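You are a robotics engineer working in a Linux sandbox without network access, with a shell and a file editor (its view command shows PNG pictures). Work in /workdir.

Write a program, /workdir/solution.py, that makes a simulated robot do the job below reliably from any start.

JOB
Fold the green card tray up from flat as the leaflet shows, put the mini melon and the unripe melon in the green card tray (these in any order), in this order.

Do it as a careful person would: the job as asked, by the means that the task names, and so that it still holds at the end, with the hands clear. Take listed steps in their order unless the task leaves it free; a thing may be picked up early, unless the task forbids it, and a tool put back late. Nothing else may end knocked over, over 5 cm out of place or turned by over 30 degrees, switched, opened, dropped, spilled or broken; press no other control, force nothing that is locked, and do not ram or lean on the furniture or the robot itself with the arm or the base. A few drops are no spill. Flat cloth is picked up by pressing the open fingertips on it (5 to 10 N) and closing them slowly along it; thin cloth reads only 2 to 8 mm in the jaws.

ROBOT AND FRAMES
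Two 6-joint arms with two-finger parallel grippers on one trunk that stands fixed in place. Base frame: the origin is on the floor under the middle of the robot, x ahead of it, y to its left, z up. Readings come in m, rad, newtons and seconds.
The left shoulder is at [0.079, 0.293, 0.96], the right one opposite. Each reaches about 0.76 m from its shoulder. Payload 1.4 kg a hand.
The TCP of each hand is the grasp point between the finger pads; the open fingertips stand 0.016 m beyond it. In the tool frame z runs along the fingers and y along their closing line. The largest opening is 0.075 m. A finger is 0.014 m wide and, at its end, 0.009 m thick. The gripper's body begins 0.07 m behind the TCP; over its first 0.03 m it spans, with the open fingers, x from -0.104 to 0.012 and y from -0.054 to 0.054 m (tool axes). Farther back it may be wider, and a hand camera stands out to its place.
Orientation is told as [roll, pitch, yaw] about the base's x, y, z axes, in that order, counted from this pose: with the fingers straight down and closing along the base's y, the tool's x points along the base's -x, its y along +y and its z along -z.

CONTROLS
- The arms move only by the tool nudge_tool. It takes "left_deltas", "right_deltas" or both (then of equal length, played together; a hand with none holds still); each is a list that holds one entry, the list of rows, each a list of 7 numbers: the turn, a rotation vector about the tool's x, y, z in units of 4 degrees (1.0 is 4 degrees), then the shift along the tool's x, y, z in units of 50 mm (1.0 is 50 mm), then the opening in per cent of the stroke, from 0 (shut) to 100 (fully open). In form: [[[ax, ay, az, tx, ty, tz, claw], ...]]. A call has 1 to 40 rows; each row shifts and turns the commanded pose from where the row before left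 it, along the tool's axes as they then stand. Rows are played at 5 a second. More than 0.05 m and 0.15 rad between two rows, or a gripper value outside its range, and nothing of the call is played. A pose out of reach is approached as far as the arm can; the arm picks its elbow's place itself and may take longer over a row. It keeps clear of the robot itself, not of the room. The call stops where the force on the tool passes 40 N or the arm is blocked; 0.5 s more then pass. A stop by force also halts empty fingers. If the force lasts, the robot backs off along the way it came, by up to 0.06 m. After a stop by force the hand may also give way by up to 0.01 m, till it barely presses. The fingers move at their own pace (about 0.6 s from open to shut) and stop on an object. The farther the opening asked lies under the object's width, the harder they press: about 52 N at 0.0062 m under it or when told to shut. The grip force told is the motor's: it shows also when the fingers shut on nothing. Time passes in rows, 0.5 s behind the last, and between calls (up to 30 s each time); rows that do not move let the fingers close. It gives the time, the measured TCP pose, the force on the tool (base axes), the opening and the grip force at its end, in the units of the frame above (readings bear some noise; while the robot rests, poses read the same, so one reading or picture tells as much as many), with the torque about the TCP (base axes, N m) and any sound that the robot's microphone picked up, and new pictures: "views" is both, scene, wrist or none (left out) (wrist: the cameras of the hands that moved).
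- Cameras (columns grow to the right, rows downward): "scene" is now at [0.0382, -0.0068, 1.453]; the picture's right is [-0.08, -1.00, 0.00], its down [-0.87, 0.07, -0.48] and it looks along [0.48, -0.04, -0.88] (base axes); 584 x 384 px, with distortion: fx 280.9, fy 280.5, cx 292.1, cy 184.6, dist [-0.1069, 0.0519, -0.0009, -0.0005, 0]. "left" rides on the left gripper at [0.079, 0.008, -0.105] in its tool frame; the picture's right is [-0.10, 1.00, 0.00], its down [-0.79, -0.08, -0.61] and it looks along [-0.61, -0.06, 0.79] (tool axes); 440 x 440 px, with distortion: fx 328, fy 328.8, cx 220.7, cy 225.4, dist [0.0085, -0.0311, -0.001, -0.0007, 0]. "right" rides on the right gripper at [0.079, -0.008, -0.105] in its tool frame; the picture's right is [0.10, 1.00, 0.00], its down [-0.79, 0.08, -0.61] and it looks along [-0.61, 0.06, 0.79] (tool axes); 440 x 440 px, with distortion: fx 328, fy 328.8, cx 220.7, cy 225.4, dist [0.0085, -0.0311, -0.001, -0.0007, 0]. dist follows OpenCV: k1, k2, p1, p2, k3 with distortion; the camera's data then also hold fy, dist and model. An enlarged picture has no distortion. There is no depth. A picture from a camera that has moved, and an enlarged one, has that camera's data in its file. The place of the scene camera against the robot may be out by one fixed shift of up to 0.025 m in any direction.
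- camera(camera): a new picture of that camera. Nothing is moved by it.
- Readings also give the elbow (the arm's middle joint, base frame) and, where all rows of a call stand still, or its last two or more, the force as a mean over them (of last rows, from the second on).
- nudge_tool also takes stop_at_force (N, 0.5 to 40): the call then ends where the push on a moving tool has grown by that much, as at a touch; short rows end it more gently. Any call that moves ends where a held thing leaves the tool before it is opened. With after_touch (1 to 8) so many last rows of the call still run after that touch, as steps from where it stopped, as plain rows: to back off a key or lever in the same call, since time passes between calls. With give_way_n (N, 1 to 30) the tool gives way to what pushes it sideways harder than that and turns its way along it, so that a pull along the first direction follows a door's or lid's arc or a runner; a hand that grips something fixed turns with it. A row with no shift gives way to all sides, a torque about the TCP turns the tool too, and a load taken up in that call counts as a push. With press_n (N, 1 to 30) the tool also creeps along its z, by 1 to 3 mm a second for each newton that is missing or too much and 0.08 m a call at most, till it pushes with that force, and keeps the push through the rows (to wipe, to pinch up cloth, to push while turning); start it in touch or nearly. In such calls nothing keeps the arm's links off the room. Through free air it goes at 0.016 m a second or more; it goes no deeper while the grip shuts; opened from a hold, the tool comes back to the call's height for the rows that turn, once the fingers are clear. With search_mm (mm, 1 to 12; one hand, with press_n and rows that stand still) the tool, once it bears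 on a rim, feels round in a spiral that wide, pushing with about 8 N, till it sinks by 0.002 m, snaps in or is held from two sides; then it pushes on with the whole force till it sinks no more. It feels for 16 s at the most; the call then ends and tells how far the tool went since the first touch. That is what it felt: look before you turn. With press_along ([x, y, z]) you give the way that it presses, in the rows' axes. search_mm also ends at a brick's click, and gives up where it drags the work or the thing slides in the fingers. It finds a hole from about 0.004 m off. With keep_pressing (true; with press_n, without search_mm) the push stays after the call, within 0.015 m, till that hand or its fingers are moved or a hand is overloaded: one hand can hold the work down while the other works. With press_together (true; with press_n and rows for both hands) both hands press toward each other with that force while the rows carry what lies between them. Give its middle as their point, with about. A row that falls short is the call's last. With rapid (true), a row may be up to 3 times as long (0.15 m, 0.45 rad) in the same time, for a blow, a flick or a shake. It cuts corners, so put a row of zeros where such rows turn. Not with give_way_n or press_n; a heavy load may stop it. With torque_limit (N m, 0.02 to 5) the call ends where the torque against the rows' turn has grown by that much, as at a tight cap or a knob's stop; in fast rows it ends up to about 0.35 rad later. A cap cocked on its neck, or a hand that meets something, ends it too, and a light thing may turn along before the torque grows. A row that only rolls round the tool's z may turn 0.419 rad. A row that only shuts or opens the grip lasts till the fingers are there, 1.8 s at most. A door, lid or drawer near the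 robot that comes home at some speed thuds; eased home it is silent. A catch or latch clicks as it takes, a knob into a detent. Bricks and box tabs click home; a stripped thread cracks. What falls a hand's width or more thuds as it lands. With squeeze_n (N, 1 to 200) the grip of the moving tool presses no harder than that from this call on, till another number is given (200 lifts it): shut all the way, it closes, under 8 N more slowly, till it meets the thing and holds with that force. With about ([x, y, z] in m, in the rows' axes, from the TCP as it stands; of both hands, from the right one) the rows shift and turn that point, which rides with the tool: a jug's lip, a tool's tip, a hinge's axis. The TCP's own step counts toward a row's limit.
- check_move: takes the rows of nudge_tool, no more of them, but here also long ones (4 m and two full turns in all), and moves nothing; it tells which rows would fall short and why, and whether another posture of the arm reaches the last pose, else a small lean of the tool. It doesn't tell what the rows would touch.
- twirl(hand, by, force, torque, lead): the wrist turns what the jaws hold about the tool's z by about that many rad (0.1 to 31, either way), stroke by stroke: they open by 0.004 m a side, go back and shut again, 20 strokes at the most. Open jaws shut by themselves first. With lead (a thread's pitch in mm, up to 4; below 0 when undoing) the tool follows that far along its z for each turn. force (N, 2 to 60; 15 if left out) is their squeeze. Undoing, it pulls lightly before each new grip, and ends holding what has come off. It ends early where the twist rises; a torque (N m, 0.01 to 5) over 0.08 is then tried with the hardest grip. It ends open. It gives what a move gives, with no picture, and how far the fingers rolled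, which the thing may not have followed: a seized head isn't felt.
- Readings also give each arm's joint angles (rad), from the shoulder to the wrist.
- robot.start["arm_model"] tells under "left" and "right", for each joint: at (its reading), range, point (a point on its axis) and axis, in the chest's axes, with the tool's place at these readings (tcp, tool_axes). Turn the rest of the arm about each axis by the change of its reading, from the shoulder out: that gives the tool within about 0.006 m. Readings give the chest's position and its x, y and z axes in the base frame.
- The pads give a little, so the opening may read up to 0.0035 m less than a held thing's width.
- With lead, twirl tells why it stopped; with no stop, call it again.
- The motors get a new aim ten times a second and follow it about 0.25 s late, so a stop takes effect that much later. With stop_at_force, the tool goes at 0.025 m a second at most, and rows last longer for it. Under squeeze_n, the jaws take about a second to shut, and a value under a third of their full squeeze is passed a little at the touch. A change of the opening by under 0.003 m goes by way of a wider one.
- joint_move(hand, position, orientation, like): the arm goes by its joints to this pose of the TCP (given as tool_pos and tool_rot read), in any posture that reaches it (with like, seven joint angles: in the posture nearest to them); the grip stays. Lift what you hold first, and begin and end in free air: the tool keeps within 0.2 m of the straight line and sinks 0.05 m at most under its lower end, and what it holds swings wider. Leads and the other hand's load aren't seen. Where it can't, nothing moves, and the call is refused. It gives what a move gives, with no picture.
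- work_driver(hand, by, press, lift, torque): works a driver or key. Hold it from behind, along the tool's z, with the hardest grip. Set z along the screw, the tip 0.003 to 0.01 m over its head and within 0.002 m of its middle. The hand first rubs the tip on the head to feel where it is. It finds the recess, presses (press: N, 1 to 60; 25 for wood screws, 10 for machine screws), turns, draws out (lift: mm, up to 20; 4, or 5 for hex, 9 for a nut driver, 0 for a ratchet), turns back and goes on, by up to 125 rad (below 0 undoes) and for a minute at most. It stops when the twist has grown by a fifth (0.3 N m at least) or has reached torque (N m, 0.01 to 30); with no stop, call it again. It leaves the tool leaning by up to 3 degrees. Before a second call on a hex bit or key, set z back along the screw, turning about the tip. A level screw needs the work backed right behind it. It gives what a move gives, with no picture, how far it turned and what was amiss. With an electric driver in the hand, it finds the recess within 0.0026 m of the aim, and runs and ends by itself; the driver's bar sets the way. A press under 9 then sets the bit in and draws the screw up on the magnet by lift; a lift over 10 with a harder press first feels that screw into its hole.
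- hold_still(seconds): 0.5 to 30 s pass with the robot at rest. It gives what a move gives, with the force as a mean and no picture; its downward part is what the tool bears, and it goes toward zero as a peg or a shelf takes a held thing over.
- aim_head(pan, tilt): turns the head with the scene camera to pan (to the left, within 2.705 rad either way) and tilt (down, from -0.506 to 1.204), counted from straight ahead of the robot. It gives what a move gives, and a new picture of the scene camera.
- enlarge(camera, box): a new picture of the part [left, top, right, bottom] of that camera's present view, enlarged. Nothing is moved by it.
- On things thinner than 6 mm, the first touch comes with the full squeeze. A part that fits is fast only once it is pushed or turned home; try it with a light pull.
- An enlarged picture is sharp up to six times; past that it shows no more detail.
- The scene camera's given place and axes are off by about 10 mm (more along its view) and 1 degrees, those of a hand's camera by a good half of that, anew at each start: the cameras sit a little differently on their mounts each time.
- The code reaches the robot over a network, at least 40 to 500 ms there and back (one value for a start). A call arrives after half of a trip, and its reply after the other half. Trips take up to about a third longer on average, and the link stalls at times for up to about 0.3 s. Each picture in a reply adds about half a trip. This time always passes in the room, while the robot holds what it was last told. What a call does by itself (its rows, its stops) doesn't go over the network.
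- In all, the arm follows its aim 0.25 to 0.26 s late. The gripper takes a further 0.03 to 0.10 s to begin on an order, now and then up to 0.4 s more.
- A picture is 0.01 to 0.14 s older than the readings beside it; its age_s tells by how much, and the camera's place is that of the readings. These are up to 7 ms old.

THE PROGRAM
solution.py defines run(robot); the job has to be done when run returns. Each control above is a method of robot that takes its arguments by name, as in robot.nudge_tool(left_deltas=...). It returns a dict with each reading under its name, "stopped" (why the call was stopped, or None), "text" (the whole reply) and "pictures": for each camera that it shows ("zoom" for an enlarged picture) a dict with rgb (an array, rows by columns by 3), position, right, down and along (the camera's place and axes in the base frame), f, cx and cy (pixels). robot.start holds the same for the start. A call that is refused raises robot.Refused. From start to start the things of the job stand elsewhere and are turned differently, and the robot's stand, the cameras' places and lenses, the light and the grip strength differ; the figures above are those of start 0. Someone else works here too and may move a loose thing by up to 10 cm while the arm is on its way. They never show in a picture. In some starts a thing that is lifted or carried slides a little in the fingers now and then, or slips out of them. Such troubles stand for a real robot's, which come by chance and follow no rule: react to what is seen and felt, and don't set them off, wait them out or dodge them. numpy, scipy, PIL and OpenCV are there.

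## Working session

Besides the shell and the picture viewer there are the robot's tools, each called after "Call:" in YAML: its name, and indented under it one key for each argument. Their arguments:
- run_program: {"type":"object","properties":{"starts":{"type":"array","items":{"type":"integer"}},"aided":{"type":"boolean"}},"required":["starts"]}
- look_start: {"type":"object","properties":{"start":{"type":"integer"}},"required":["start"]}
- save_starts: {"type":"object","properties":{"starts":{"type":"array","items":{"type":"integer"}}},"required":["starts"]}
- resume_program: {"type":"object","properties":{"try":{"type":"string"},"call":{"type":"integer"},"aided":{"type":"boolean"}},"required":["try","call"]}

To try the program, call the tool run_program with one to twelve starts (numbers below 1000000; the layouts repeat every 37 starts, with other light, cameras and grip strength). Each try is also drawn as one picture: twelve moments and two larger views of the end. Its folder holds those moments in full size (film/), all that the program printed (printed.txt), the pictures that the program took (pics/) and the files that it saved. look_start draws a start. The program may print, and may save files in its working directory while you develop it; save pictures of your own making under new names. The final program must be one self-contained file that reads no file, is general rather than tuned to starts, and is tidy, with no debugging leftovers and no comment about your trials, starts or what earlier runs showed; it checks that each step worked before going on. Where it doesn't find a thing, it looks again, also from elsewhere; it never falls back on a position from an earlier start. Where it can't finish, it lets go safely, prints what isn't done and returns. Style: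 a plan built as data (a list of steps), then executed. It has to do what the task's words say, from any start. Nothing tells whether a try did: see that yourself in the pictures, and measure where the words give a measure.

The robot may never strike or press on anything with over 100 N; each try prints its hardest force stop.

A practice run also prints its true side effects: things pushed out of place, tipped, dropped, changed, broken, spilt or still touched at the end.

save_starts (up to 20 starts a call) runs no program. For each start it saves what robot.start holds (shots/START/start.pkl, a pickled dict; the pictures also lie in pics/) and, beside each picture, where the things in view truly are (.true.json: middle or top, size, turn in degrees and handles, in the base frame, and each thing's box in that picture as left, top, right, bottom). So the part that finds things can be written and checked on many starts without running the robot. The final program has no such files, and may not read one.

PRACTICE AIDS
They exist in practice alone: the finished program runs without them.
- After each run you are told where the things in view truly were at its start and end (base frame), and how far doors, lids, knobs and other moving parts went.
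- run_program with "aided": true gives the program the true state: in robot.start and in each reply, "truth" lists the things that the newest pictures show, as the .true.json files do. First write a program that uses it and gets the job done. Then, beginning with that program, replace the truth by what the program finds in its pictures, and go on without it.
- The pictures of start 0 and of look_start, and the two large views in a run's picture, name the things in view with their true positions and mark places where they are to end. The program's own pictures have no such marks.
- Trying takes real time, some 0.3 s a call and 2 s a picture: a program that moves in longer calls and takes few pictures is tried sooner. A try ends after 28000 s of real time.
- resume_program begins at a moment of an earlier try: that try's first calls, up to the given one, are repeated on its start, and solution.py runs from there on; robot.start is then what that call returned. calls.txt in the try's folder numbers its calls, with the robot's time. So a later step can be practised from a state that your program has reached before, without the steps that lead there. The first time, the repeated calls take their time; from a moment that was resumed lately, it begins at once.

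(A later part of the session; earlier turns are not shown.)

```bash
cd /workdir; cat src/d_plan.py
```

```text
# ------------------------------------------------------------------ strokes, and postures for them

DEPTH = 0.015  # how far a fingertip reaches past the edge of the card that it pushes
ARM_GAP = 0.04  # by the balls; any nearer and the robot holds its arms apart
SHOULDER_PLATE = np.array([[-0.2, -0.47, 0.79], [0.162, 0.47, 0.875]])
MELON_LONG, MELON_WIDE = 0.0395, 0.027  # half axes
REST_LONG, REST_WIDE, REST_TOP = 0.086, 0.05, 0.004  # half sides, and thickness
EAR_AIM, ROLLED, ROLLED_BEFORE = 158, 152, 88  # degrees
SPARE_WAYPOINTS, REST_FORCE = 4, 8
NO_SHIFT = [(np.zeros(3), 0)]
LEADING_ROLLS = [(90, 0), (120, 0.1), (150, 0.1), (180, 0), (210, 0.1), (240, 0.1), (270, 0)]


@dataclass
class Waypoint:
    """Where the shut fingertips meet the card, the way they lead, and their push on it."""
    point: np.ndarray
    lead: np.ndarray = field(default_factory=lambda: np.zeros(3))
    force: np.ndarray = field(default_factory=lambda: np.zeros(3))

    def pose(self, R):
        return touching(self.point, R, self.lead, 2 * FINGER_THICKNESS)


@dataclass
class Pinch(Waypoint):
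    """The same for one finger, while the other stands so far outward, to back a wall from outside."""
    span: float = 0.0

    def pose(self, R):
        finger, outward = touching(self.point, R, self.lead, FINGER_THICKNESS), -self.lead
        across = R[..., 1] * each(np.sign(R[..., 1] @ outward))
        pad = finger.tip + across * FINGER_THICKNESS / 2
        corner = FINGER_WIDTH / 2 * np.abs(R[..., 0] @ outward) + DEPTH * np.maximum(R[..., 2] @ outward, 0)
        opening = np.clip((self.span + corner - (pad - self.point) @ outward) / (across @ outward), 0, FULL_OPENING)
        return Pose(finger.p + across * each(FINGER_THICKNESS + opening) / 2, R, opening)


@dataclass
class Grip(Waypoint):
    """The jaws round a point, or so far short of it; what they hold has turned by spin since the stroke began."""
    opening: float = 0.0
    short: float = 0.0
    spin: float = 0.0

    def pose(self, R):
        R = turn(UP * self.spin) @ R
        return Pose(self.point - R[..., 2] * self.short, R, np.full(R.shape[:-2], self.opening))


@dataclass
class Grasp(Grip):
    """The same round a melon with this long axis. A lower finger passes close by it, to keep off the ground."""
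    axis: np.ndarray = None

    def pose(self, R):
        width = 2 * np.sqrt(MELON_WIDE ** 2 + (MELON_LONG ** 2 - MELON_WIDE ** 2) * (R[..., 1] @ self.axis) ** 2)
        bias = np.maximum((self.opening - width) / 2 - 0.005, 0) * np.clip(R[..., 2, 1] / 0.6, -1, 1)
        return Pose(super().pose(R).p + R[..., 1] * each(bias), R, np.maximum(self.opening, width))


@dataclass
class Stroke:
    """One push on a panel, and the ways to set the hand for it, each a list of (choice, cost).

    Shifts move the whole path; leans tilt the top of the hand outward and sideways; rolls turn its camera
    side from outward, in degrees. The hand keeps clear of the trays, but for the panels that it touches.
    The toll is a further cost, of the tool's axes; the slack is the reach that the arm should have to spare.
    """
    path: list
    outward: np.ndarray
    shifts: list
    back_leans: list
    side_leans: list
    rolls: list
    trays: list
    touches: tuple = ()
    margin: float = 0.002
    toll: Callable = lambda R: 0
    slack: float = 0.015

    def options(self):
        choices = list(product(self.shifts, self.back_leans, self.side_leans, self.rolls))
        shift, back, side, roll = (np.array([choice[k][0] for choice in choices]) for k in range(4))
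        along, roll = np.cross(UP, self.outward), each(np.radians(roll))
        R = axes(-UP - each(back) * self.outward - each(side) * along, self.outward * np.cos(roll) + along * np.sin(roll))
        return R, shift, np.array([sum(cost for _, cost in choice) for choice in choices], float) + self.toll(R)


@dataclass
class Posture:
    """An arm's way to do a stroke: the tool's axes, and the shift of the path."""
    arm: str
    R: np.ndarray
    shift: np.ndarray
    path: list

    def shifted(self, by):
        return replace(self, shift=self.shift + by)

    def pose(self, index):
        return self.path[index].pose(self.R).shifted(self.shift)

    def ends(self):
        return [self.pose(0), self.pose(-1)]

    def aims(self):
        return [pushing(self.arm, self.pose(index), way.force) for index, way in enumerate(self.path)]


def both_ways(*choices):
    return sorted({(s * value, cost) for value, cost in choices for s in SIDES})


def along_hinge(outward, *choices):
    return [(np.cross(UP, outward) * place, cost) for place, cost in both_ways(*choices)]


def hold_down(tray, spots, toward, trays):
    """The holding hand presses on the floor, best pointing a little toward the other hand's push."""
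    return Stroke([Waypoint(tray.at(0, 0, CARD))], -toward, [(tray.way(u, v), cost) for u, v, cost in spots],
                  [(0.22, 0), (0.1, 0.5), (-0.05, 1.2)], both_ways((0, 0), (0.15, 0.3)),
                  [(roll, 0) for roll in range(0, 360, 30)], trays, margin=0.016)


def wall_hold(tray, side, trays):
    spots = [(u, -v * side, 8 * v) for u in (-0.085, -0.045, 0.0, 0.045, 0.085) for v in (0.0, 0.013, 0.026)]
    return hold_down(tray, spots, tray.way(0, side), trays)


def end_hold(tray, end, trays):
    """The hand may lean far out of the other's way, and come nearer to the other end once that is closed."""
    hold = hold_down(tray, [(-end * u, 0, 60 * u * u) for u in (0, 0.04, 0.08)], tray.way(end, 0), trays)
    return replace(hold, back_leans=[*hold.back_leans, (0.33, 1.6)], margin=0.011 if tray.closed(-end) else hold.margin)


def floor_drag(tray, goal):
    """The fingertips on the floor draw the flat tray along. The soft wrist trails, so they are sent a little farther."""
    start, end = tray.at(0, 0, CARD), goal.at(0, 0, CARD)
    path = [Waypoint(point) for point in (*np.linspace(start, end, 4), end + 0.024 * unit(end - start))]
    return Stroke(path, unit(end - start), [(tray.way(u, 0), abs(u) * 4) for u in (-0.08, -0.04, 0, 0.04, 0.08)],
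                  [(0, 0.1), (0.14, 0), (0.27, 0.4), (-0.12, 0.7)], both_ways((0, 0), (0.14, 0.2), (0.27, 0.6)),
                  [(roll, 0) for roll in range(0, 360, 45)], [])


def wall_carry(tray, goal, side):
    """The jaws on a standing wall slide and turn the tray; they lean inward, which leaves the crease as it is."""
    path = [Grip(tray.toward(goal, t).at(0, side * HALF_WIDTH, WALL - 0.006), spin=t * (goal.yaw - tray.yaw), opening=0.04)
            for t in np.linspace(0, 1, 9)]
    return Stroke(path, tray.way(0, side), NO_SHIFT, [(-0.08, 0), (-0.16, 0.4)], both_ways((0, 0), (0.2, 0.1), (0.4, 0.4)),
                  [(90, 0), (270, 0)], [])


def edge_lift(tray, crease, inland):
    """The first lift of a flat panel. The fingertips press level on its cut edge, about as hard as would buckle it,
    so that little friction is needed to carry the edge up. They need either table under them or none near."""
    kind, side = crease
    if kind == "wall":
        outward, hinge, reach, presses, top = tray.way(0, side), tray.at(0, side * HALF_WIDTH), WALL, [12, 12.5, 12, 9], 50
        shifts, touches, care = along_hinge(outward, (0, 0), (0.025, 0), (0.05, 0), (0.08, 0)), (crease,), 1
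    else:
        outward, hinge, reach, presses, top = tray.way(side, 0), tray.at(side * HALF_LENGTH, 0), OUTER + STRIP + INNER, [9, 5, 4, 4], 47
        shifts, touches, care = along_hinge(outward, (0, 0)), (("inner", side), ("outer", side)), 0.2
    shifts = [(shift, care * np.interp(inland(hinge + reach * outward + shift), [-0.04, -0.02, 0.01, 0.02, 0.035], [1.3, 3, 3, 0.8, 0]))
              for shift, _ in shifts]
    path = [Waypoint(hinge + reach * outward * np.cos(a) + UP * (reach * np.sin(a) - np.interp(a, [0.3, 1.0], [0, 0.008])), -outward,
                     UP * np.interp(a, [0, 0.15], [0, 1.5]) - outward * np.interp(a, [0, 0.35, 0.6, 1.0], presses))
            for a in np.radians(np.linspace(0, top, 13))]
    return Stroke(path, outward, shifts, [(-0.1, 0), (-0.2, 0.8)], both_ways((0, 0), (0.13, 0.2), (0.26, 0.6)),
                  [(90, 0), (270, 0)], [tray], touches)


def wall_fold(tray, side):
    """A long wall is pushed up and on over, nearly onto the floor; the last waypoints are to spare."""
    outward, hinge, first, path = tray.way(0, side), tray.at(0, side * HALF_WIDTH), tray.angles["wall", side], []
    for a in (*np.linspace(first, np.radians(148), 20), *np.radians(148 + 4 * np.arange(1, SPARE_WAYPOINTS + 1))):
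        if a < np.pi / 2:
            out, height = WALL * np.cos(a) + CARD / 2 * np.sin(a), max(0.002, WALL * np.sin(a) - np.interp(a, [1.1, 1.5], [0.018, DEPTH]))
        else:
            out, height = (WALL - DEPTH) * np.cos(a) + CARD / 2 * np.sin(a), (WALL - DEPTH) * np.sin(a) + CARD / 2 * (1 - np.cos(a))
        edgewise, across = np.interp(a, [0.6, 1.2], [7, 0]), np.interp(a - first, [0, 0.3], [0, 1]) * np.interp(a, [1.2, 1.9], [7, 9.5])
        force = UP * (across * np.cos(a) - edgewise * np.sin(a)) - outward * (edgewise * np.cos(a) + across * np.sin(a))
        path.append(Waypoint(hinge + outward * out + UP * height, -outward, force))
    return Stroke(path, outward, along_hinge(outward, (0, 0), (0.035, 0), (0.07, 0), (0.1, 0.2)),
                  [(0.24, 0), (0.1, 0), (-0.05, 0.2), (-0.18, 0.6)], both_ways((0, 0), (0.2, 0.1), (0.4, 0.5)),
                  [(roll, cost + 0.5 * (120 < roll < 240)) for roll, cost in LEADING_ROLLS],
                  [tray, *(tray.folded({("wall", side): np.radians(angle)}) for angle in (90, 120, 150))], (("wall", side), ("ear", -1, side), ("ear", 1, side)),
                  toll=lambda R: 16 * np.maximum(overhang(R, -outward) - 0.03, 0) ** 2)


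def ear_turn(tray, end, side):
    """An ear is taken nearly onto its long wall; one that was there before and sprang back too far is taken farther.
    The push begins low and far out, or the wall would tip and dig the ear into the flap."""
    crease, path = ("ear", end, side), []
    first = tray.degrees(*crease)
    last = EAR_AIM if first < 45 else min(EAR_AIM + (85 - first) / KEPT_SHARE, 168)
    for angle in np.linspace(first, last, int(abs(last - first) / 8) + 3):
        radius, height = (np.interp(angle, [20, 90], values) for values in ([0.05, 0.04], [0.032, 0.047]))
        hinge, away, rising, _ = tray.folded({crease: np.radians(angle)}).panels()[crease]
        lead = unit(np.cross(UP, away)) * -end * side
        path.append(Waypoint(hinge + away * radius + rising * height - lead * CARD / 2, lead, lead * np.interp(angle - first, [0, 23], [0, 3])))
    return Stroke(path, tray.way(end, 0), NO_SHIFT, both_ways((0, 0), (0.17, 0.1), (0.34, 0.4)),
                  [(0, 0), (end * side * 0.17, 0.3), (end * side * 0.34, 1.0)],
                  [(180 - end * side * twist, abs(twist - 10) / 40) for twist in (-30, -15, 0, 15, 30, 45)], [tray], (crease, ("wall", side)))


def wall_nudge(tray, side):
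    """A long wall that has sagged is pushed upright, till its ears touch the floor."""
    outward, hinge = tray.way(0, side), tray.at(0, side * HALF_WIDTH, CARD / 2)
    path = [Waypoint(hinge + (WALL - DEPTH) * UP * np.sin(a) + outward * (WALL * np.cos(a) + CARD / 2), -outward, -outward * push)
            for a, push in np.linspace((tray.angles["wall", side], 0), (np.radians(95), 3), 5)]
    return Stroke(path, outward, along_hinge(outward, (0.03, 0), (0.065, 0), (0.1, 0)), both_ways((0, 0), (0.17, 0.1), (0.34, 0.4)),
                  both_ways((0, 0), (0.2, 0.1), (0.4, 0.5)), LEADING_ROLLS, [tray], (("wall", side), ("ear", -1, side), ("ear", 1, side)))


def flap_raise(tray, end):
    """An end flap is pushed up by its free edge until the outer wall stands against the ears."""
    outward, hinge, path = tray.way(end, 0), tray.at(end * HALF_LENGTH, 0), []
    first = np.array([tray.angles["outer", end], tray.angles["inner", end]])
    last = np.array([np.radians(92), max(first[1], np.radians(35))])
    for t in np.linspace(0, 1, 20):
        outer, inner = first + t * (last - first)
        start, rising, _, _ = tray.folded({("outer", end): outer, ("inner", end): inner}).panels()["inner", end]
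        edge = start + INNER * rising
        out, height = (edge - hinge) @ outward, edge[2] - TABLE - 0.017
        if rising @ outward < 0:
            out -= 0.017 * (rising @ outward) / rising[2]
        path.append(Waypoint(hinge + outward * (out + CARD / 2) + UP * max(height, 0.0), -outward,
                             outward * -np.interp(t, [0, 0.15, 0.6], [2, 4.5, 2.5])))
    return Stroke(path, outward, NO_SHIFT, [(0.2, 0), (0.08, 0), (-0.05, 0.2), (-0.18, 0.7)],
                  both_ways((0, 0), (0.2, 0.1), (0.4, 0.5)), LEADING_ROLLS,
                  [tray, tray.folded({("outer", end): last[0], ("inner", end): last[1]})],
                  (("outer", end), ("strip", end), ("inner", end)), toll=lambda R: 6 * np.maximum(overhang(R, -outward) - 0.03, 0) ** 2)


def roll_path(tray, end):
    """With open jaws: one finger rolls the inner wall over the ears and most of the way down, the other backs the outer wall."""
    outward, hinge, path = tray.way(end, 0), tray.at(end * HALF_LENGTH, 0), []
    first = tray.angles["outer", end], tray.angles["inner", end]
    standing = np.radians(92), max(first[1], np.radians(35))
    for outer, inner in np.vstack([np.linspace(first, standing, 8, endpoint=False), np.linspace(standing, np.radians([90, ROLLED]), 21)]):
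        start, rising, _, _ = tray.folded({("outer", end): outer, ("inner", end): inner}).panels()["inner", end]
        slope = outer + inner
        face = outward * np.sin(slope) - UP * np.cos(slope)
        point = start + rising * INNER + face * CARD / 2 - (UP if slope < np.pi / 2 else rising) * 0.016
        if slope > np.pi:
            point = point - outward * FINGER_THICKNESS - rising * np.interp(np.degrees(slope), [200, 242], [FINGER_THICKNESS, -0.003])
        span = (hinge - point) @ outward + CARD / 2 + np.interp(slope, np.radians([120, 192, 215]), [0.1, 0.04, 0])
        path.append(Pinch(point, -outward, -face * np.interp(slope, [sum(first), 2.0, 3.3, 3.8], [0, 3, 5, 0]), span))
    return path


def straddle_path(tray, end):
    """For a flap that has been rolled before: the jaws come down astride it, the outer finger stands it up,
    and the inner one draws the free edge down by friction."""
    outward, hinge = tray.way(end, 0), tray.at(end * HALF_LENGTH, 0)
    first_outer, first_inner = tray.angles["outer", end], tray.angles["inner", end]

    def extent(outer, inner):
        """How far outward the top of the outer wall and the free edge are, and how high that edge."""
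        start, rising, _, _ = tray.folded({("outer", end): outer, ("inner", end): inner}).panels()["inner", end]
        edge = start + rising * INNER - hinge
        return OUTER * np.cos(outer) + CARD / 2, edge @ outward - CARD / 2, edge[2]

    def jaws(outside, inside, height):
        return Grip(hinge + outward * (outside + inside) / 2 + UP * (height + FINGERTIP[2]), opening=outside - inside)

    top, edge, _ = extent(first_outer, first_inner)
    opening, edge_height = min(top - edge + 0.028, FULL_OPENING), extent(np.pi / 2, first_inner)[2]
    heights = [np.clip(edge_height - 0.013, 0.024, OUTER * np.sin(outer) - 0.009) for outer in (first_outer, np.pi / 2)]
    path = [jaws((top + edge + opening) / 2, (top + edge - opening) / 2, heights[0])]
    for outer, height in np.linspace((first_outer, heights[0]), (np.radians(92), heights[1]), 6)[1:]:
        top, edge, _ = extent(outer, first_inner)
        path.append(jaws(top, max(top - opening, edge - 0.01), height))
    for inner in np.arange(first_inner, np.radians(ROLLED - 8), 0.09):
        top, edge, height = extent(np.pi / 2, inner)
        path += [jaws(top, edge + 0.005, max(height - edge_height + heights[1], 0.012))] * (1 + 2 * (inner == first_inner))
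    return path + [jaws(CARD / 2, -0.028, 0.024)] * 2


def flap_roll(tray, end):
    afresh = tray.degrees("inner", end) < ROLLED_BEFORE
    return Stroke((roll_path if afresh else straddle_path)(tray, end), tray.way(end, 0), NO_SHIFT,
                  [(0, 0), (-0.08, 0.6), (0.08, 0.6), (0.16, 1.6)], both_ways((0, 0), (0.17, 0.1), (0.34, 0.5)),
                  [(90, 0), (270, 0)], [tray.folded({("outer", end): np.pi / 2, ("inner", end): np.pi})],
                  (("outer", end), ("strip", end), ("inner", end), ("ear", end, -1), ("ear", end, 1)))


def outward_from(arm, point):
    return unit((point - ARM_BASE[arm]) * [1, 1, 0])


def melon_grasp(melon, arm, short, like=None):
    """The jaws close across a melon. The hand leans, and stops short of its middle, as far as the reach requires."""
    axis, outward = heading(melon.yaw), outward_from(arm, melon.centre)
    path = [Grasp(melon.centre + UP * 0.002, opening=opening, short=short + more, axis=axis)
            for more, opening in (*((more, FULL_OPENING) for more in (0.1, 0.055, 0.028, 0)), (0, 0))]

    def toll(R):
        return (R[..., 1] @ axis / 0.4) ** 2 + (R[..., 2, 1] / 0.7) ** 2 + (short / 0.012) ** 2 + (0 if like is None else 5 * (3 - (R * like).sum((1, 2))))

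    return Stroke(path, outward, NO_SHIFT, [(-np.tan(tilt), tilt ** 2) for tilt in np.radians([0, 12, 22, 30, 36, 41, 45, 48, 51, 54, 57, 60])],
                  both_ways((0, 0), (0.25, 0.1), (0.5, 0.4)), [(roll, 0) for roll in range(0, 360, 12)], [], toll=toll, slack=0.0005)


def rest_slide(rest, shift, arm):
    """The shut fingertips press on a free spot of the melons' rest and slide it along."""
    start, way, down = rest.at(0, 0, REST_TOP), unit(shift), -UP * REST_FORCE
    path = [Waypoint(start), Waypoint(start, force=down), *(Waypoint(start + t * shift, force=down + way * REST_FORCE / 2) for t in (0, 0.5, 1))]
    spots = [(rest.way(u, v), (np.cross(rest.way(u, v), way)[2] / 0.06) ** 2 + 25 * max(abs(u) - 0.045, abs(v) - 0.012, 0))
             for u in (-0.05, -0.025, 0, 0.025, 0.05) for v in (-0.028, -0.014, 0, 0.014, 0.028)]
    return Stroke(path, outward_from(arm, start), spots, [(-np.tan(tilt), tilt ** 2) for tilt in np.radians([15, 30, 40, 46, 52, 57])],
                  both_ways((0, 0), (0.3, 0.15)), [(roll, 0) for roll in range(80, 281, 20)], [], slack=0.006)


def melon_lay(tray, melon, held, cost):
    """A held melon is laid about level, where and as it is to lie."""
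    path = [Grip(melon.centre, opening=held.width + 0.014, short=held.short + more) for more in (0.05, 0)]
    leans = [(-np.tan(held.pitch + tilt), toll) for tilt, toll in both_ways((0, 0), (0.2, 0.2), (0.4, 0.7), (0.6, 1.5)) if abs(held.pitch + tilt) < 1.2]
    return Stroke(path, heading(melon.yaw), [(np.zeros(3), cost)], leans, both_ways((0, 0), (0.2, 0.3)), [(0, 0)], [tray], margin=0.008, slack=0.008)


@dataclass
class Held:
    """A melon in the jaws: how far beyond the TCP it is, and the pitch of its long axis from the tool's x toward z."""
    name: str
    arm: str
    width: float
    short: float
    pitch: float


@dataclass
class Leaflet:
    """The leaflet, leaning back from the middle of its foot."""
    foot: np.ndarray
    back: np.ndarray

    def room_for(self, balls):
        d = balls[..., :3] - self.foot
        behind, beside, height = d @ self.back, np.abs(d @ np.cross(UP, self.back)) - 0.21, d[..., 2]
        before = np.maximum.reduce([height * 0.588 - behind * 0.809, height - 0.265, behind - 0.2, -behind])
        return np.where(np.minimum(before, beside) > 0, np.hypot(before, beside), np.maximum(before, beside)) - balls[..., 3]


@dataclass
class Melon:
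    """A melon's middle, and the direction of its long axis."""
    centre: np.ndarray
    yaw: float

    def balls(self, count=3):
        along = np.linspace(-1, 1, count)
        radii = MELON_WIDE - 0.0015 * along ** 2
        return np.column_stack([self.centre + each(along * (MELON_LONG - radii[0])) * heading(self.yaw), radii])

    def shifted(self, by):
        return replace(self, centre=self.centre + by)

    def beyond_reach(self):
        """How much too far it is for an upright, deep grip; one that points at the arm may be farther."""
        return min(length((self.centre - ARM_BASE[arm])[:2]) - 0.64 - 0.035 * (outward_from(arm, self.centre) @ heading(self.yaw)) ** 2 for arm in ARMS)

    def room_for(self, balls):
        return np.min([length(balls[..., :3] - own[:3]) - own[3] for own in self.balls()], 0) - balls[..., 3]


class Rest(Place):
    """The loose plate on which the melons lie."""

    def room_for(self, balls):
        return (np.abs(self.local(balls[..., :3])) - [REST_LONG, REST_WIDE, REST_TOP]).max(-1) - balls[..., 3]

    def bears(self, melon):
        return (np.abs(self.local(melon.centre)[:2]) < [REST_LONG, REST_WIDE]).all()


@dataclass
class Ground:
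    """What a melon lies on, for fingertips that may just graze it."""
    height: float

    def room_for(self, balls):
        return 2 * (balls[..., 2] - balls[..., 3] - self.height)


def room_by_plate(points):
    return length(points - np.clip(points, *SHOULDER_PLATE))


def catches(tray):
    """Whether raised card is so near the robot that it may catch under its shoulder plate."""
    return room_by_plate(tray.corners()).min() < 0.018


def room_in_scene(balls, obstacles):
    """The least gap of an arm to the table, the robot's shoulder plate and the things that stand about."""
    body, hand = balls[..., FINGERS_END:, :], balls[..., :HAND_END + 6, :]
    plate = room_by_plate(hand[..., :3]) - hand[..., 3] - 0.015
    gaps = [body[..., 2] - body[..., 3] - TABLE, plate, *(thing.room_for(balls) for thing in obstacles)]
    return np.min([gap.min(-1) for gap in gaps], 0)


class Postures:
    """All the ways in which an arm can do a stroke, the cheapest first; tight spots add to the cost."""

    def __init__(self, arm, stroke, obstacles):
        R, shift, cost = stroke.options()
        self.arm, self.path = arm, stroke.path
        self.keys = [self.path[i] for i in np.unique(np.linspace(0, len(self.path) - 1, 5).round().astype(int))]
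        poses = [key.pose(R).shifted(shift) for key in self.keys]
        q = np.stack([joints_for(arm, pose) for pose in poses], 1)
        aims = np.stack([pushing_joints(arm, pose, key.force) for pose, key in zip(poses, self.keys)], 1)
        above = np.stack([joints_for(arm, poses[i].shifted(UP * up - self.keys[i].lead * 0.015)) for i, up in ((-1, 0.04), (0, 0.04), (0, 0.085))], 1)
        above[:, 2] = np.where(np.isnan(above[:, 2]).any(1)[:, None], above[:, 1], above[:, 2])
        room = joint_room(np.hstack([q, aims, above[:, :2]])).min(1)
        openings = np.stack([pose.opening for pose in poses + poses[:1] * 2], 1)
        R, shift, cost, q, aims, openings, room = (values[room > 0.03] for values in (R, shift, cost, q, np.hstack([aims, above[:, 1:]]), openings, room))
        balls = arm_balls(arm, q, openings[:, :-2])
        clear = room_in_scene(balls, obstacles).min(1)
        card = np.ones(len(cost))
        for tray in stroke.trays:
            card = np.minimum(card, tray.room_for(balls[..., :HAND_END, :], ("floor", *stroke.touches)).min((1, 2)))
        cost += 4 * np.maximum(0.25 - room, 0) + 50 * np.maximum(0.03 - clear, 0) + 100 * np.maximum(stroke.margin - card, 0)
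        cost += np.interp(spare_reach(q).min(1) / stroke.slack, [0.15, 0.6, 1.3], [3, 0.8, 0])
        order = [i for i in np.argsort(cost) if clear[i] > 0.008 and card[i] > stroke.margin - 0.006]
        self.R, self.shift, self.cost = R[order], shift[order], cost[order]
        self.balls = arm_balls(arm, aims[order], openings[order])

    def __len__(self):
        return len(self.cost)

    def __getitem__(self, i):
        return Posture(self.arm, self.R[i], self.shift[i], self.path)

    def best_beside(self, spots, balls, costs, gap=ARM_GAP):
        """The best of these postures beside any of some arms that hold the tray at spots, as (cost, hold, posture).
        Twisting the tray about the spot costs, and so does crowding: the two balls that come nearest in the best pair
        so far are tried on all pairs, till the best one has no nearer balls."""
        twist = np.max([np.abs(np.cross(key.point + self.shift - spots[:, None], key.force)[..., 2]) for key in self.keys], 0)
        costs, own = each(costs) + self.cost + 3 * twist ** 2, self.balls.reshape(len(self), -1, 4)
        spare = np.full(costs.shape, 0.014)
        while (spare > 0).any():
            totals = np.where(spare > 0, costs + 30 * (0.014 - spare), np.inf)
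            hold, posture = np.unravel_index(totals.argmin(), totals.shape)
            gaps = ball_gaps(balls[hold], own[posture]) - gap
            if gaps.min() > spare[hold, posture] - 1e-4:
                return totals[hold, posture], hold, posture
            theirs, ours = np.unravel_index(gaps.argmin(), gaps.shape)
            spare = np.minimum(spare, ball_gaps(balls[:, theirs], own[:, ours]) - gap)
        return np.inf, None, None


def plan_hold(holding, stroke, obstacles):
    """The cost of the best way for one arm to hold the tray while the other does a stroke, and that hold."""
    best = np.inf, None
    for arm in ARMS:
        if (postures := Postures(arm, stroke, obstacles)) and postures.cost[0] < best[0] and (holds := Postures(OTHER[arm], holding, obstacles)):
            cost, index, _ = postures.best_beside(holds.path[0].point + holds.shift, holds.balls[:, 0], holds.cost)
            if cost < best[0]:
                best = cost, holds[index]
    return best


def plan_alone(choices, obstacles):
    """The cost of the best of some (arm, stroke) choices, for an arm that works alone, and its posture."""
    options = [postures for arm, stroke in choices if (postures := Postures(arm, stroke, obstacles))]
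    return min(((postures.cost[0], postures[0]) for postures in options), key=lambda option: option[0], default=(np.inf, None))
```

```bash
cd /workdir; cat src/f_steps.py | head -330
```

```text
# ------------------------------------------------------------------ doing the steps

DRAG_FORCE, FOLD_FORCES, RIM_FORCE = 10, (16, 24), 18
LIGHT_SQUEEZE, MELON_SQUEEZE, FULL_SQUEEZE = 14, 22, 200
TAB_SQUEEZES = [(FULL_SQUEEZE, 14, 14), (24, 12, 16), (FULL_SQUEEZE, 8, 14), (FULL_SQUEEZE, 16, 12), (34, 10, 16)]  # a pinch, then two slides
CREASE_SECONDS, LOOKOUT = 8, 0.15
ALL_WAYS = unit(np.array([way for way in product((-1, 0, 1), (-1, 0, 1), (0, 1)) if any(way)]))
PARKED = {arm: np.array([swing, -0.05, 1.45, 1.4, np.pi / 2, 0.0]) for arm, swing in zip(ARMS, (-0.4, 0.05))}


class Moved(StepFailed):
    """A thing is no longer where the stroke was planned for."""


def parked(arm, swing=None):
    """A pose high up and out of the way. The right arm stays in front of its shoulder: the table may end at a wall there."""
    return chain(arm, PARKED[arm] if swing is None else np.array([swing, *PARKED[arm][1:]]), FULL_OPENING)[0]


class Job:
    """What is known of the table, and the actions of which the steps are made."""

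    def __init__(self, robot):
        self.rig = Rig(robot)
        self.eyes = Eyes(self.rig)
        self.tray, self.leaflet, self.rest, self.rest_home, self.support, self.melons = None, None, None, None, None, {}
        self.holder, self.hold_force, self.held = None, 0, None
        self.clicks = Counter()

    def obstacles(self, *but):
        things = self.leaflet, self.rest, *self.melons.values()
        return [thing for thing in things if thing and not any(thing is other for other in but)]

    # ---- looking

    def sweep(self, arm, swings=(0.05, 0.4, 0.75)):
        """A hand's views of the table from high above it, and its poses for them."""
        views, poses = [], []
        for swing in swings:
            self.travel(arm, parked(arm, swing))
            views.append(self.eyes.hand(arm))
            poses.append(self.rig.pose(arm))
        self.travel(arm, parked(arm))
        return views, poses

    def park(self, arms=ARMS):
        for arm in sorted(arms, key=lambda arm: -self.rig.pose(arm).tip[2]):
            if length(self.rig.pose(arm).p - parked(arm).p) > 0.02 and not self.holds(arm):
                self.travel(arm, parked(arm))

    def survey(self):
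        """Finds the tray, the leaflet, the melons and their rest."""
        for arm in ARMS:
            self.rise(arm, 0.12)
        self.park()
        for swings in ((0.05, 0.4, 0.75), (0.2, 0.55, 0.9)):
            arms, hands = zip(*((arm, view) for arm in ARMS for view in self.eyes.learn_mount(arm, *self.sweep(arm, swings))))
            if seen := self.eyes.calibrate(arms, hands):
                break
        else:
            raise StepFailed("the flat tray is not seen")
        views = [self.eyes.scene(), *seen.views[1:]]
        self.tray, self.leaflet = seen.tray, find_leaflet(views)
        if self.note_melons(views):
            with suppress(StepFailed):
                self.find_rest(Rest(*np.mean([melon.centre[:2] for melon in self.melons.values()], 0), 0.0))
                self.rest_home = self.rest
        foot = [self.leaflet.foot + np.cross(UP, self.leaflet.back) * 0.2 * side for side in SIDES]
        rests = [melon.centre + heading(angle) * 0.04 for melon in self.melons.values() for angle in np.arange(8) * np.pi / 4]
        behind = [self.tray.at(end * 0.1, HALF_WIDTH + WALL + 0.04) for end in SIDES]
        self.support = cv2.convexHull(np.float32([*self.tray.corners(), *behind, *foot, *rests])[:, :2].copy())

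    def inland(self, point):
        """How far a point lies within the part of the table that is known to be there: all between the things on it."""
        return cv2.pointPolygonTest(self.support, numbers(point[:2]), True)

    def note_melons(self, views):
        """Notes each melon as the surest of these views shows it, and tells which were seen."""
        sights = sorted(((share / (0.005 + view.doubt[3] * length(melon.centre - view.position)), name, melon) for view in views
                         for name, (melon, share) in find_melons(view).items()), key=lambda sight: sight[0])
        seen = {name: melon for _, name, melon in sights}
        self.melons.update(seen)
        return set(seen)

    def find_melon(self, name):
        """Looks for a melon with the arms out of the way: by the scene camera, then by each hand."""
        self.melons.pop(name, None)
        self.park()
        if name not in self.note_melons([self.eyes.scene()]) and not any(name in self.note_melons(self.sweep(arm)[0]) for arm in ARMS):
            raise StepFailed(f"the {name} is not seen")

    def find_rest(self, guess):
        """Looks for the melons' rest with the scene camera; if the right arm hides it, that is swung aside."""
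        self.park()
        if not (rest := find_rest(self.eyes.scene(), guess)):
            self.travel("right", parked("right", 0.75))
            rest = find_rest(self.eyes.scene(), guess)
            self.park()
        if not rest:
            raise StepFailed("the melons' rest is not seen")
        self.rest = rest

    def inspect(self):
        """Looks the tray over with both hands off it."""
        self.let_go()
        self.park()
        self.look(ARMS, self.tray.loose_creases())

    def look(self, arms, creases=(), search=False):
        """Brings the tray up to date; gives how far these hands truly are from where they read."""
        seen = self.eyes.sight(self.tray, arms, creases, search)
        if seen.share < 0.4:
            raise StepFailed("the tray is not seen clearly")
        self.tray = seen.tray
        return [view.error[:3] for view in seen.views[1:]]

    def lookout(self, arm, pose):
        """The pose above this one from which the hand's camera sees the most, as far as the other arm leaves room."""
        way = raised(arm, joints_for(arm, pose), TABLE + LOOKOUT)
        clear = [*(self.room_at(arm, np.array(way), FULL_OPENING)[2:] > 0.012), False]
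        return chain(arm, way[min(1 + clear.index(False), len(way) - 1)], FULL_OPENING)[0]

    def line_up(self, posture, stroke_of):
        """Looks at the tray from above a stroke, and fits the posture to where the hand sees it."""
        arm, planned = posture.arm, self.tray
        lookout = self.lookout(arm, posture.pose(0))
        if self.held:
            self.travel(arm, lookout.opened(0.0), 0.13)
        else:
            self.travel(arm, lookout)
        error, = self.look([arm])
        if self.tray.distance_to(planned) > 0.02 or np.abs(self.tray.numbers() - planned.numbers())[3:].max() > 0.25:
            raise Moved("the tray is not as it was")
        if not self.held:
            self.rig.move(arm, [lookout.opened(float(posture.pose(0).opening))] * 2)
        return replace(posture, shift=posture.shift - error, path=stroke_of(self.tray).path)

    def look_back(self, arm, creases=(), search=False):
        """Looks at the tray from above the place where a hand has just worked."""
        self.travel(arm, self.lookout(arm, self.rig.pose(arm)).opened(self.rig.told[arm].opening))
        self.look([arm], creases, search)

    # ---- getting about

    def room_at(self, arm, q, opening):
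        """An arm's least gap, at each of these joint angles, to the other arm and the things that stand about."""
        balls = arm_balls(arm, q, opening)
        return np.minimum(gap_between(balls, self.rig.balls(OTHER[arm])) - 0.022, room_in_scene(balls, self.obstacles()))

    def room_over_tray(self, arm, q, opening):
        return self.tray.room_for(arm_balls(arm, q, opening)).min(-1) - 0.01 if self.tray else np.ones(q.shape[:-1])

    def way_out(self, arm, q, opening):
        """Joint angles on the way from a tight spot into free air, each step the one that gains the most room."""
        way, best = [q], -np.inf
        while len(way) < 14:
            options = joints_for(arm, chain(arm, way[-1])[0].shifted(0.015 * ALL_WAYS))
            options = np.vstack([options, way[-1] + 0.04 * np.eye(6)[:3], way[-1] - 0.04 * np.eye(6)[:3]])
            options = options[joint_room(options) >= min(joint_room(q), 0.03)]
            merit = sum(-np.exp(-room(arm, options, opening) / 0.01) for room in (self.room_at, self.room_over_tray))
            if not len(options) or merit.max() <= best or best > -0.003:
                break
            way.append(options[merit.argmax()])
            best = merit.max()
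        return way

    def travel(self, arm, goal, least_height=0.0):
        """Brings a hand through free air to a pose, by the first of several ways that keeps clear of everything."""
        rig = self.rig
        rig.resettle(arm)
        start, best, most = rig.told[arm], None, -np.inf
        opening = max(rig.pose(arm).opening, goal.opening)
        ends = rig.joints(arm), joints_for(arm, goal)
        if joint_room(ends[1]) < -0.02:
            raise StepFailed(f"a pose is out of the {arm} arm's reach")
        enough = min(0.015, *self.room_at(arm, np.array(ends), opening) - 0.002)
        for tight, share, height in product((False, True), (0, 0.5, 1), (least_height, 0.16, 0.23, 0.3)):
            if not share and height == least_height:
                exits = [self.way_out(arm, q, opening) if tight else [q] for q in ends]
            out, back = (way[:-1] + raised(arm, way[-1], TABLE + height) for way in exits)
            middle = (out[-1] + back[-1]) / 2
            across = [out[-1], *([middle + share * (PARKED[arm] - middle)] if share else []), back[-1]]
            way = joint_way([*out[:-1], *across, *back[-2::-1]])
            room = min(self.room_at(arm, way, opening).min(), self.room_over_tray(arm, joint_way(across), opening).min())
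            if room > most:
                best, most = way, room
            if room >= enough:
                break
        if most < min(enough, 0.002):
            self.note(f"NOWAY {most:.3f} {enough:.3f} {self.room_at(arm, np.array(ends), opening)} {np.round(ends, 2).tolist()} {rig.joints(OTHER[arm]).round(2)}", arm)
            raise StepFailed(f"the {arm} arm has no clear way")
        openings = np.linspace(start.opening, goal.opening, len(best))
        rig.move(arm, [chain(arm, q, opening)[0] for q, opening in zip(best[1:-1], openings[1:])] + [goal])
        if rig.astray(arm) and length(rig.pose(arm).p - goal.p) < 0.04:
            rig.resettle(arm)
            rig.move(arm, [goal])
        if length(rig.pose(arm).p - goal.p) > 0.015:
            raise StepFailed(f"the {arm} hand did not get where it was sent")

    def descend(self, arm, goal):
        """From a lookout, straight down to a pose."""
        way = raised(arm, joints_for(arm, goal), self.rig.told[arm].tip[2] - 0.03)
        if joint_room(way[0]) < -0.02:
            raise StepFailed(f"a pose is out of the {arm} arm's reach")
        self.rig.move(arm, [chain(arm, q, goal.opening)[0] for q in way[::-1]])
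        if length(self.rig.pose(arm).p - goal.p) > 0.012:
            raise StepFailed(f"the {arm} hand did not get down to its place")

    def rise(self, arm, by):
        """Straight up, as far as the other arm leaves room."""
        pose, opening = self.rig.pose(arm), self.rig.told[arm].opening
        way = np.array(raised(arm, self.rig.joints(arm), pose.tip[2] + by))
        gaps = gap_between(arm_balls(arm, way, opening), self.rig.balls(OTHER[arm]))
        count = [*(gaps[1:] > min(gaps[0], ARM_GAP - 0.01)), False].index(False)
        self.rig.move(arm, [chain(arm, q, opening)[0] for q in way[1:count + 1]], step=0.02)

    def make_way(self, arm, poses, gap=0.1):
        """Takes the other arm off if it is near one of these poses of a hand, or the way up from them."""
        other = OTHER[arm]
        way = np.array([q for pose in poses for q in raised(arm, joints_for(arm, pose), TABLE + LOOKOUT)])
        if gap_between(arm_balls(arm, way, FULL_OPENING), self.rig.balls(other)).min() < gap:
            self.park([other])

    def let_go(self):
        if arm := self.holder:
            self.make_way(arm, [self.rig.pose(arm)], 0.07)
            self.holder = None
            self.rise(arm, 0.09)

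    def back_off(self):
        """After trouble: frees both hands, the upper one first, and takes them out of the way, but for one with a melon."""
        rig, self.holder = self.rig, None
        arms = sorted(ARMS, key=lambda arm: -rig.pose(arm).tip[2])
        for arm in arms:
            pose = rig.pose(arm)
            rig.told[arm] = pose.opened(0.0 if self.holds(arm) else min(pose.opening + 0.015 * (pose.opening > 0.001), FULL_OPENING))
            rig.unsure.add(arm)
            with suppress(StepFailed):
                rig.move(arm, [rig.told[arm]] * 2)
                self.rise(arm, TABLE + 0.12 - pose.tip[2])
        for arm in arms * 2:
            with suppress(StepFailed):
                self.park([arm])

    # ---- a place at which the arms can work

    def effort(self, steps, tray, limit=np.inf):
        """The cost of doing the steps in turn, beginning with this tray, the first counting most; it gives up above the limit."""
        total = 0.0
        for number, step in enumerate(steps):
            stroke = step.stroke(tray)
            rising = tray.folded({crease: max(tray.angles[crease], np.radians(50)) for crease in step.result if crease[0] == "wall"})
            cost = 7 if catches(rising) else min(plan_hold(step.hold(tray, stroke.trays), stroke, self.obstacles())[0], 7)
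            total += cost ** 2 / (1 + number)
            if total > limit:
                break
            tray = tray.folded({crease: np.radians(angle) for crease, angle in step.result.items()})
        return total

    def may_stand(self, goal):
        """Whether the middle of the floor lies where there is surely table, and the card keeps clear of all things on its way there."""
        if any(self.inland(goal.at(end * 0.1, side * 0.03)) < 0 for end, side in product(SIDES, SIDES)) or catches(goal):
            return False
        rim = self.tray.local(MODEL.place(MODEL.frames(self.tray), slice(None, None, 5))[0])
        places = [self.tray.toward(goal, share) for share in np.linspace(0, 1, 6)]
        rims = np.pad([place.at(0, 0) + rim @ turn(UP * place.yaw).T for place in places], ((0, 0), (0, 0), (0, 1)))
        rooms = (thing.room_for(rims).min(1) for thing in self.obstacles())
        return all(room.min() >= min(room[0], 0.022) - 0.003 for room in rooms)

    def handles(self):
        return [side for side in SIDES if self.tray.degrees("wall", side) > 70]

    def better_place(self, steps):
        """If the arms cannot do the first of these steps well where the tray is, a better place for all of them."""
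        tray, goal = self.tray, None
        if (first := self.effort(steps[:1], tray)) < 2.7 ** 2:
            return None
        least = self.effort(steps, tray) - 3
        grid, handy = np.arange(-0.18, 0.19, 0.03), PLACE_FOR_ENDS if len(self.handles()) == 2 else PLACE_FOR_WALLS
        spins = np.radians(np.arange(-70, 71, 10) if self.handles() else [0])
        places = [tray.shifted((x, y), spin) for x, y, spin in product(grid, grid, spins)]
        places.sort(key=lambda place: place.distance_to(handy) + 0.5 * place.distance_to(tray))
        better = (place for place in islice(filter(self.may_stand, places), 120) if self.effort(steps[:1], place) < first - 1)
        for place in islice(better, 20):
            toll = 20 * place.distance_to(tray)
            if (effort := self.effort(steps, place, least - toll) + toll) < least:
                least, goal = effort, place
        return goal

    def make_room(self, steps):
        for _ in range(3):
            if not (goal := self.better_place(steps)):
                return
            self.drag(goal)

    def drag(self, goal):
        """Slides the tray to a place, or as far toward it as one arm can."""
        rig, handles = self.rig, self.handles()
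        if self.tray.distance_to(goal) < 0.015:
            return
        self.let_go()
        for share in (1, 0.6, 0.3):
            near = self.tray.toward(goal, share)
            makers = [partial(wall_carry, goal=near, side=side) for side in handles] or [partial(floor_drag, goal=near)]
            (_, posture), maker = min(((plan_alone([(arm, maker(self.tray)) for arm in ARMS], self.obstacles()), maker) for maker in makers),
                                      key=lambda option: option[0][0])
            if posture:
                break
        else:
            raise StepFailed("no arm can slide the tray")
        self.make_way(posture.arm, posture.ends())
        arm, posture = posture.arm, self.line_up(posture, maker)
        poses = [posture.pose(index) for index in range(len(posture.path))]
        if handles:
            self.descend(arm, poses[0])
            rig.move(arm, [poses[0].opened(0.0)] * 3, squeeze_n=LIGHT_SQUEEZE)
            rig.move(arm, [pose.opened(0.0) for pose in poses], step=0.015)
            rig.move(arm, [poses[-1]] * 2, squeeze_n=FULL_SQUEEZE)
        else:
            self.descend(arm, poses[0].shifted(UP * 0.016))
            rig.move(arm, [poses[0].shifted(-UP * 0.002)], step=0.009)
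            rig.play(arm, [pose.shifted(-UP * 0.002) for pose in [poses[0]] * 4 + poses], step=0.012,
                     press_n=DRAG_FORCE, press_along=numbers(-posture.R[2]))
            rig.unsure.add(arm)
        self.rise(arm, 0.04)
        self.tray = near
        self.look_back(arm, search=True)

    # ---- folding
```

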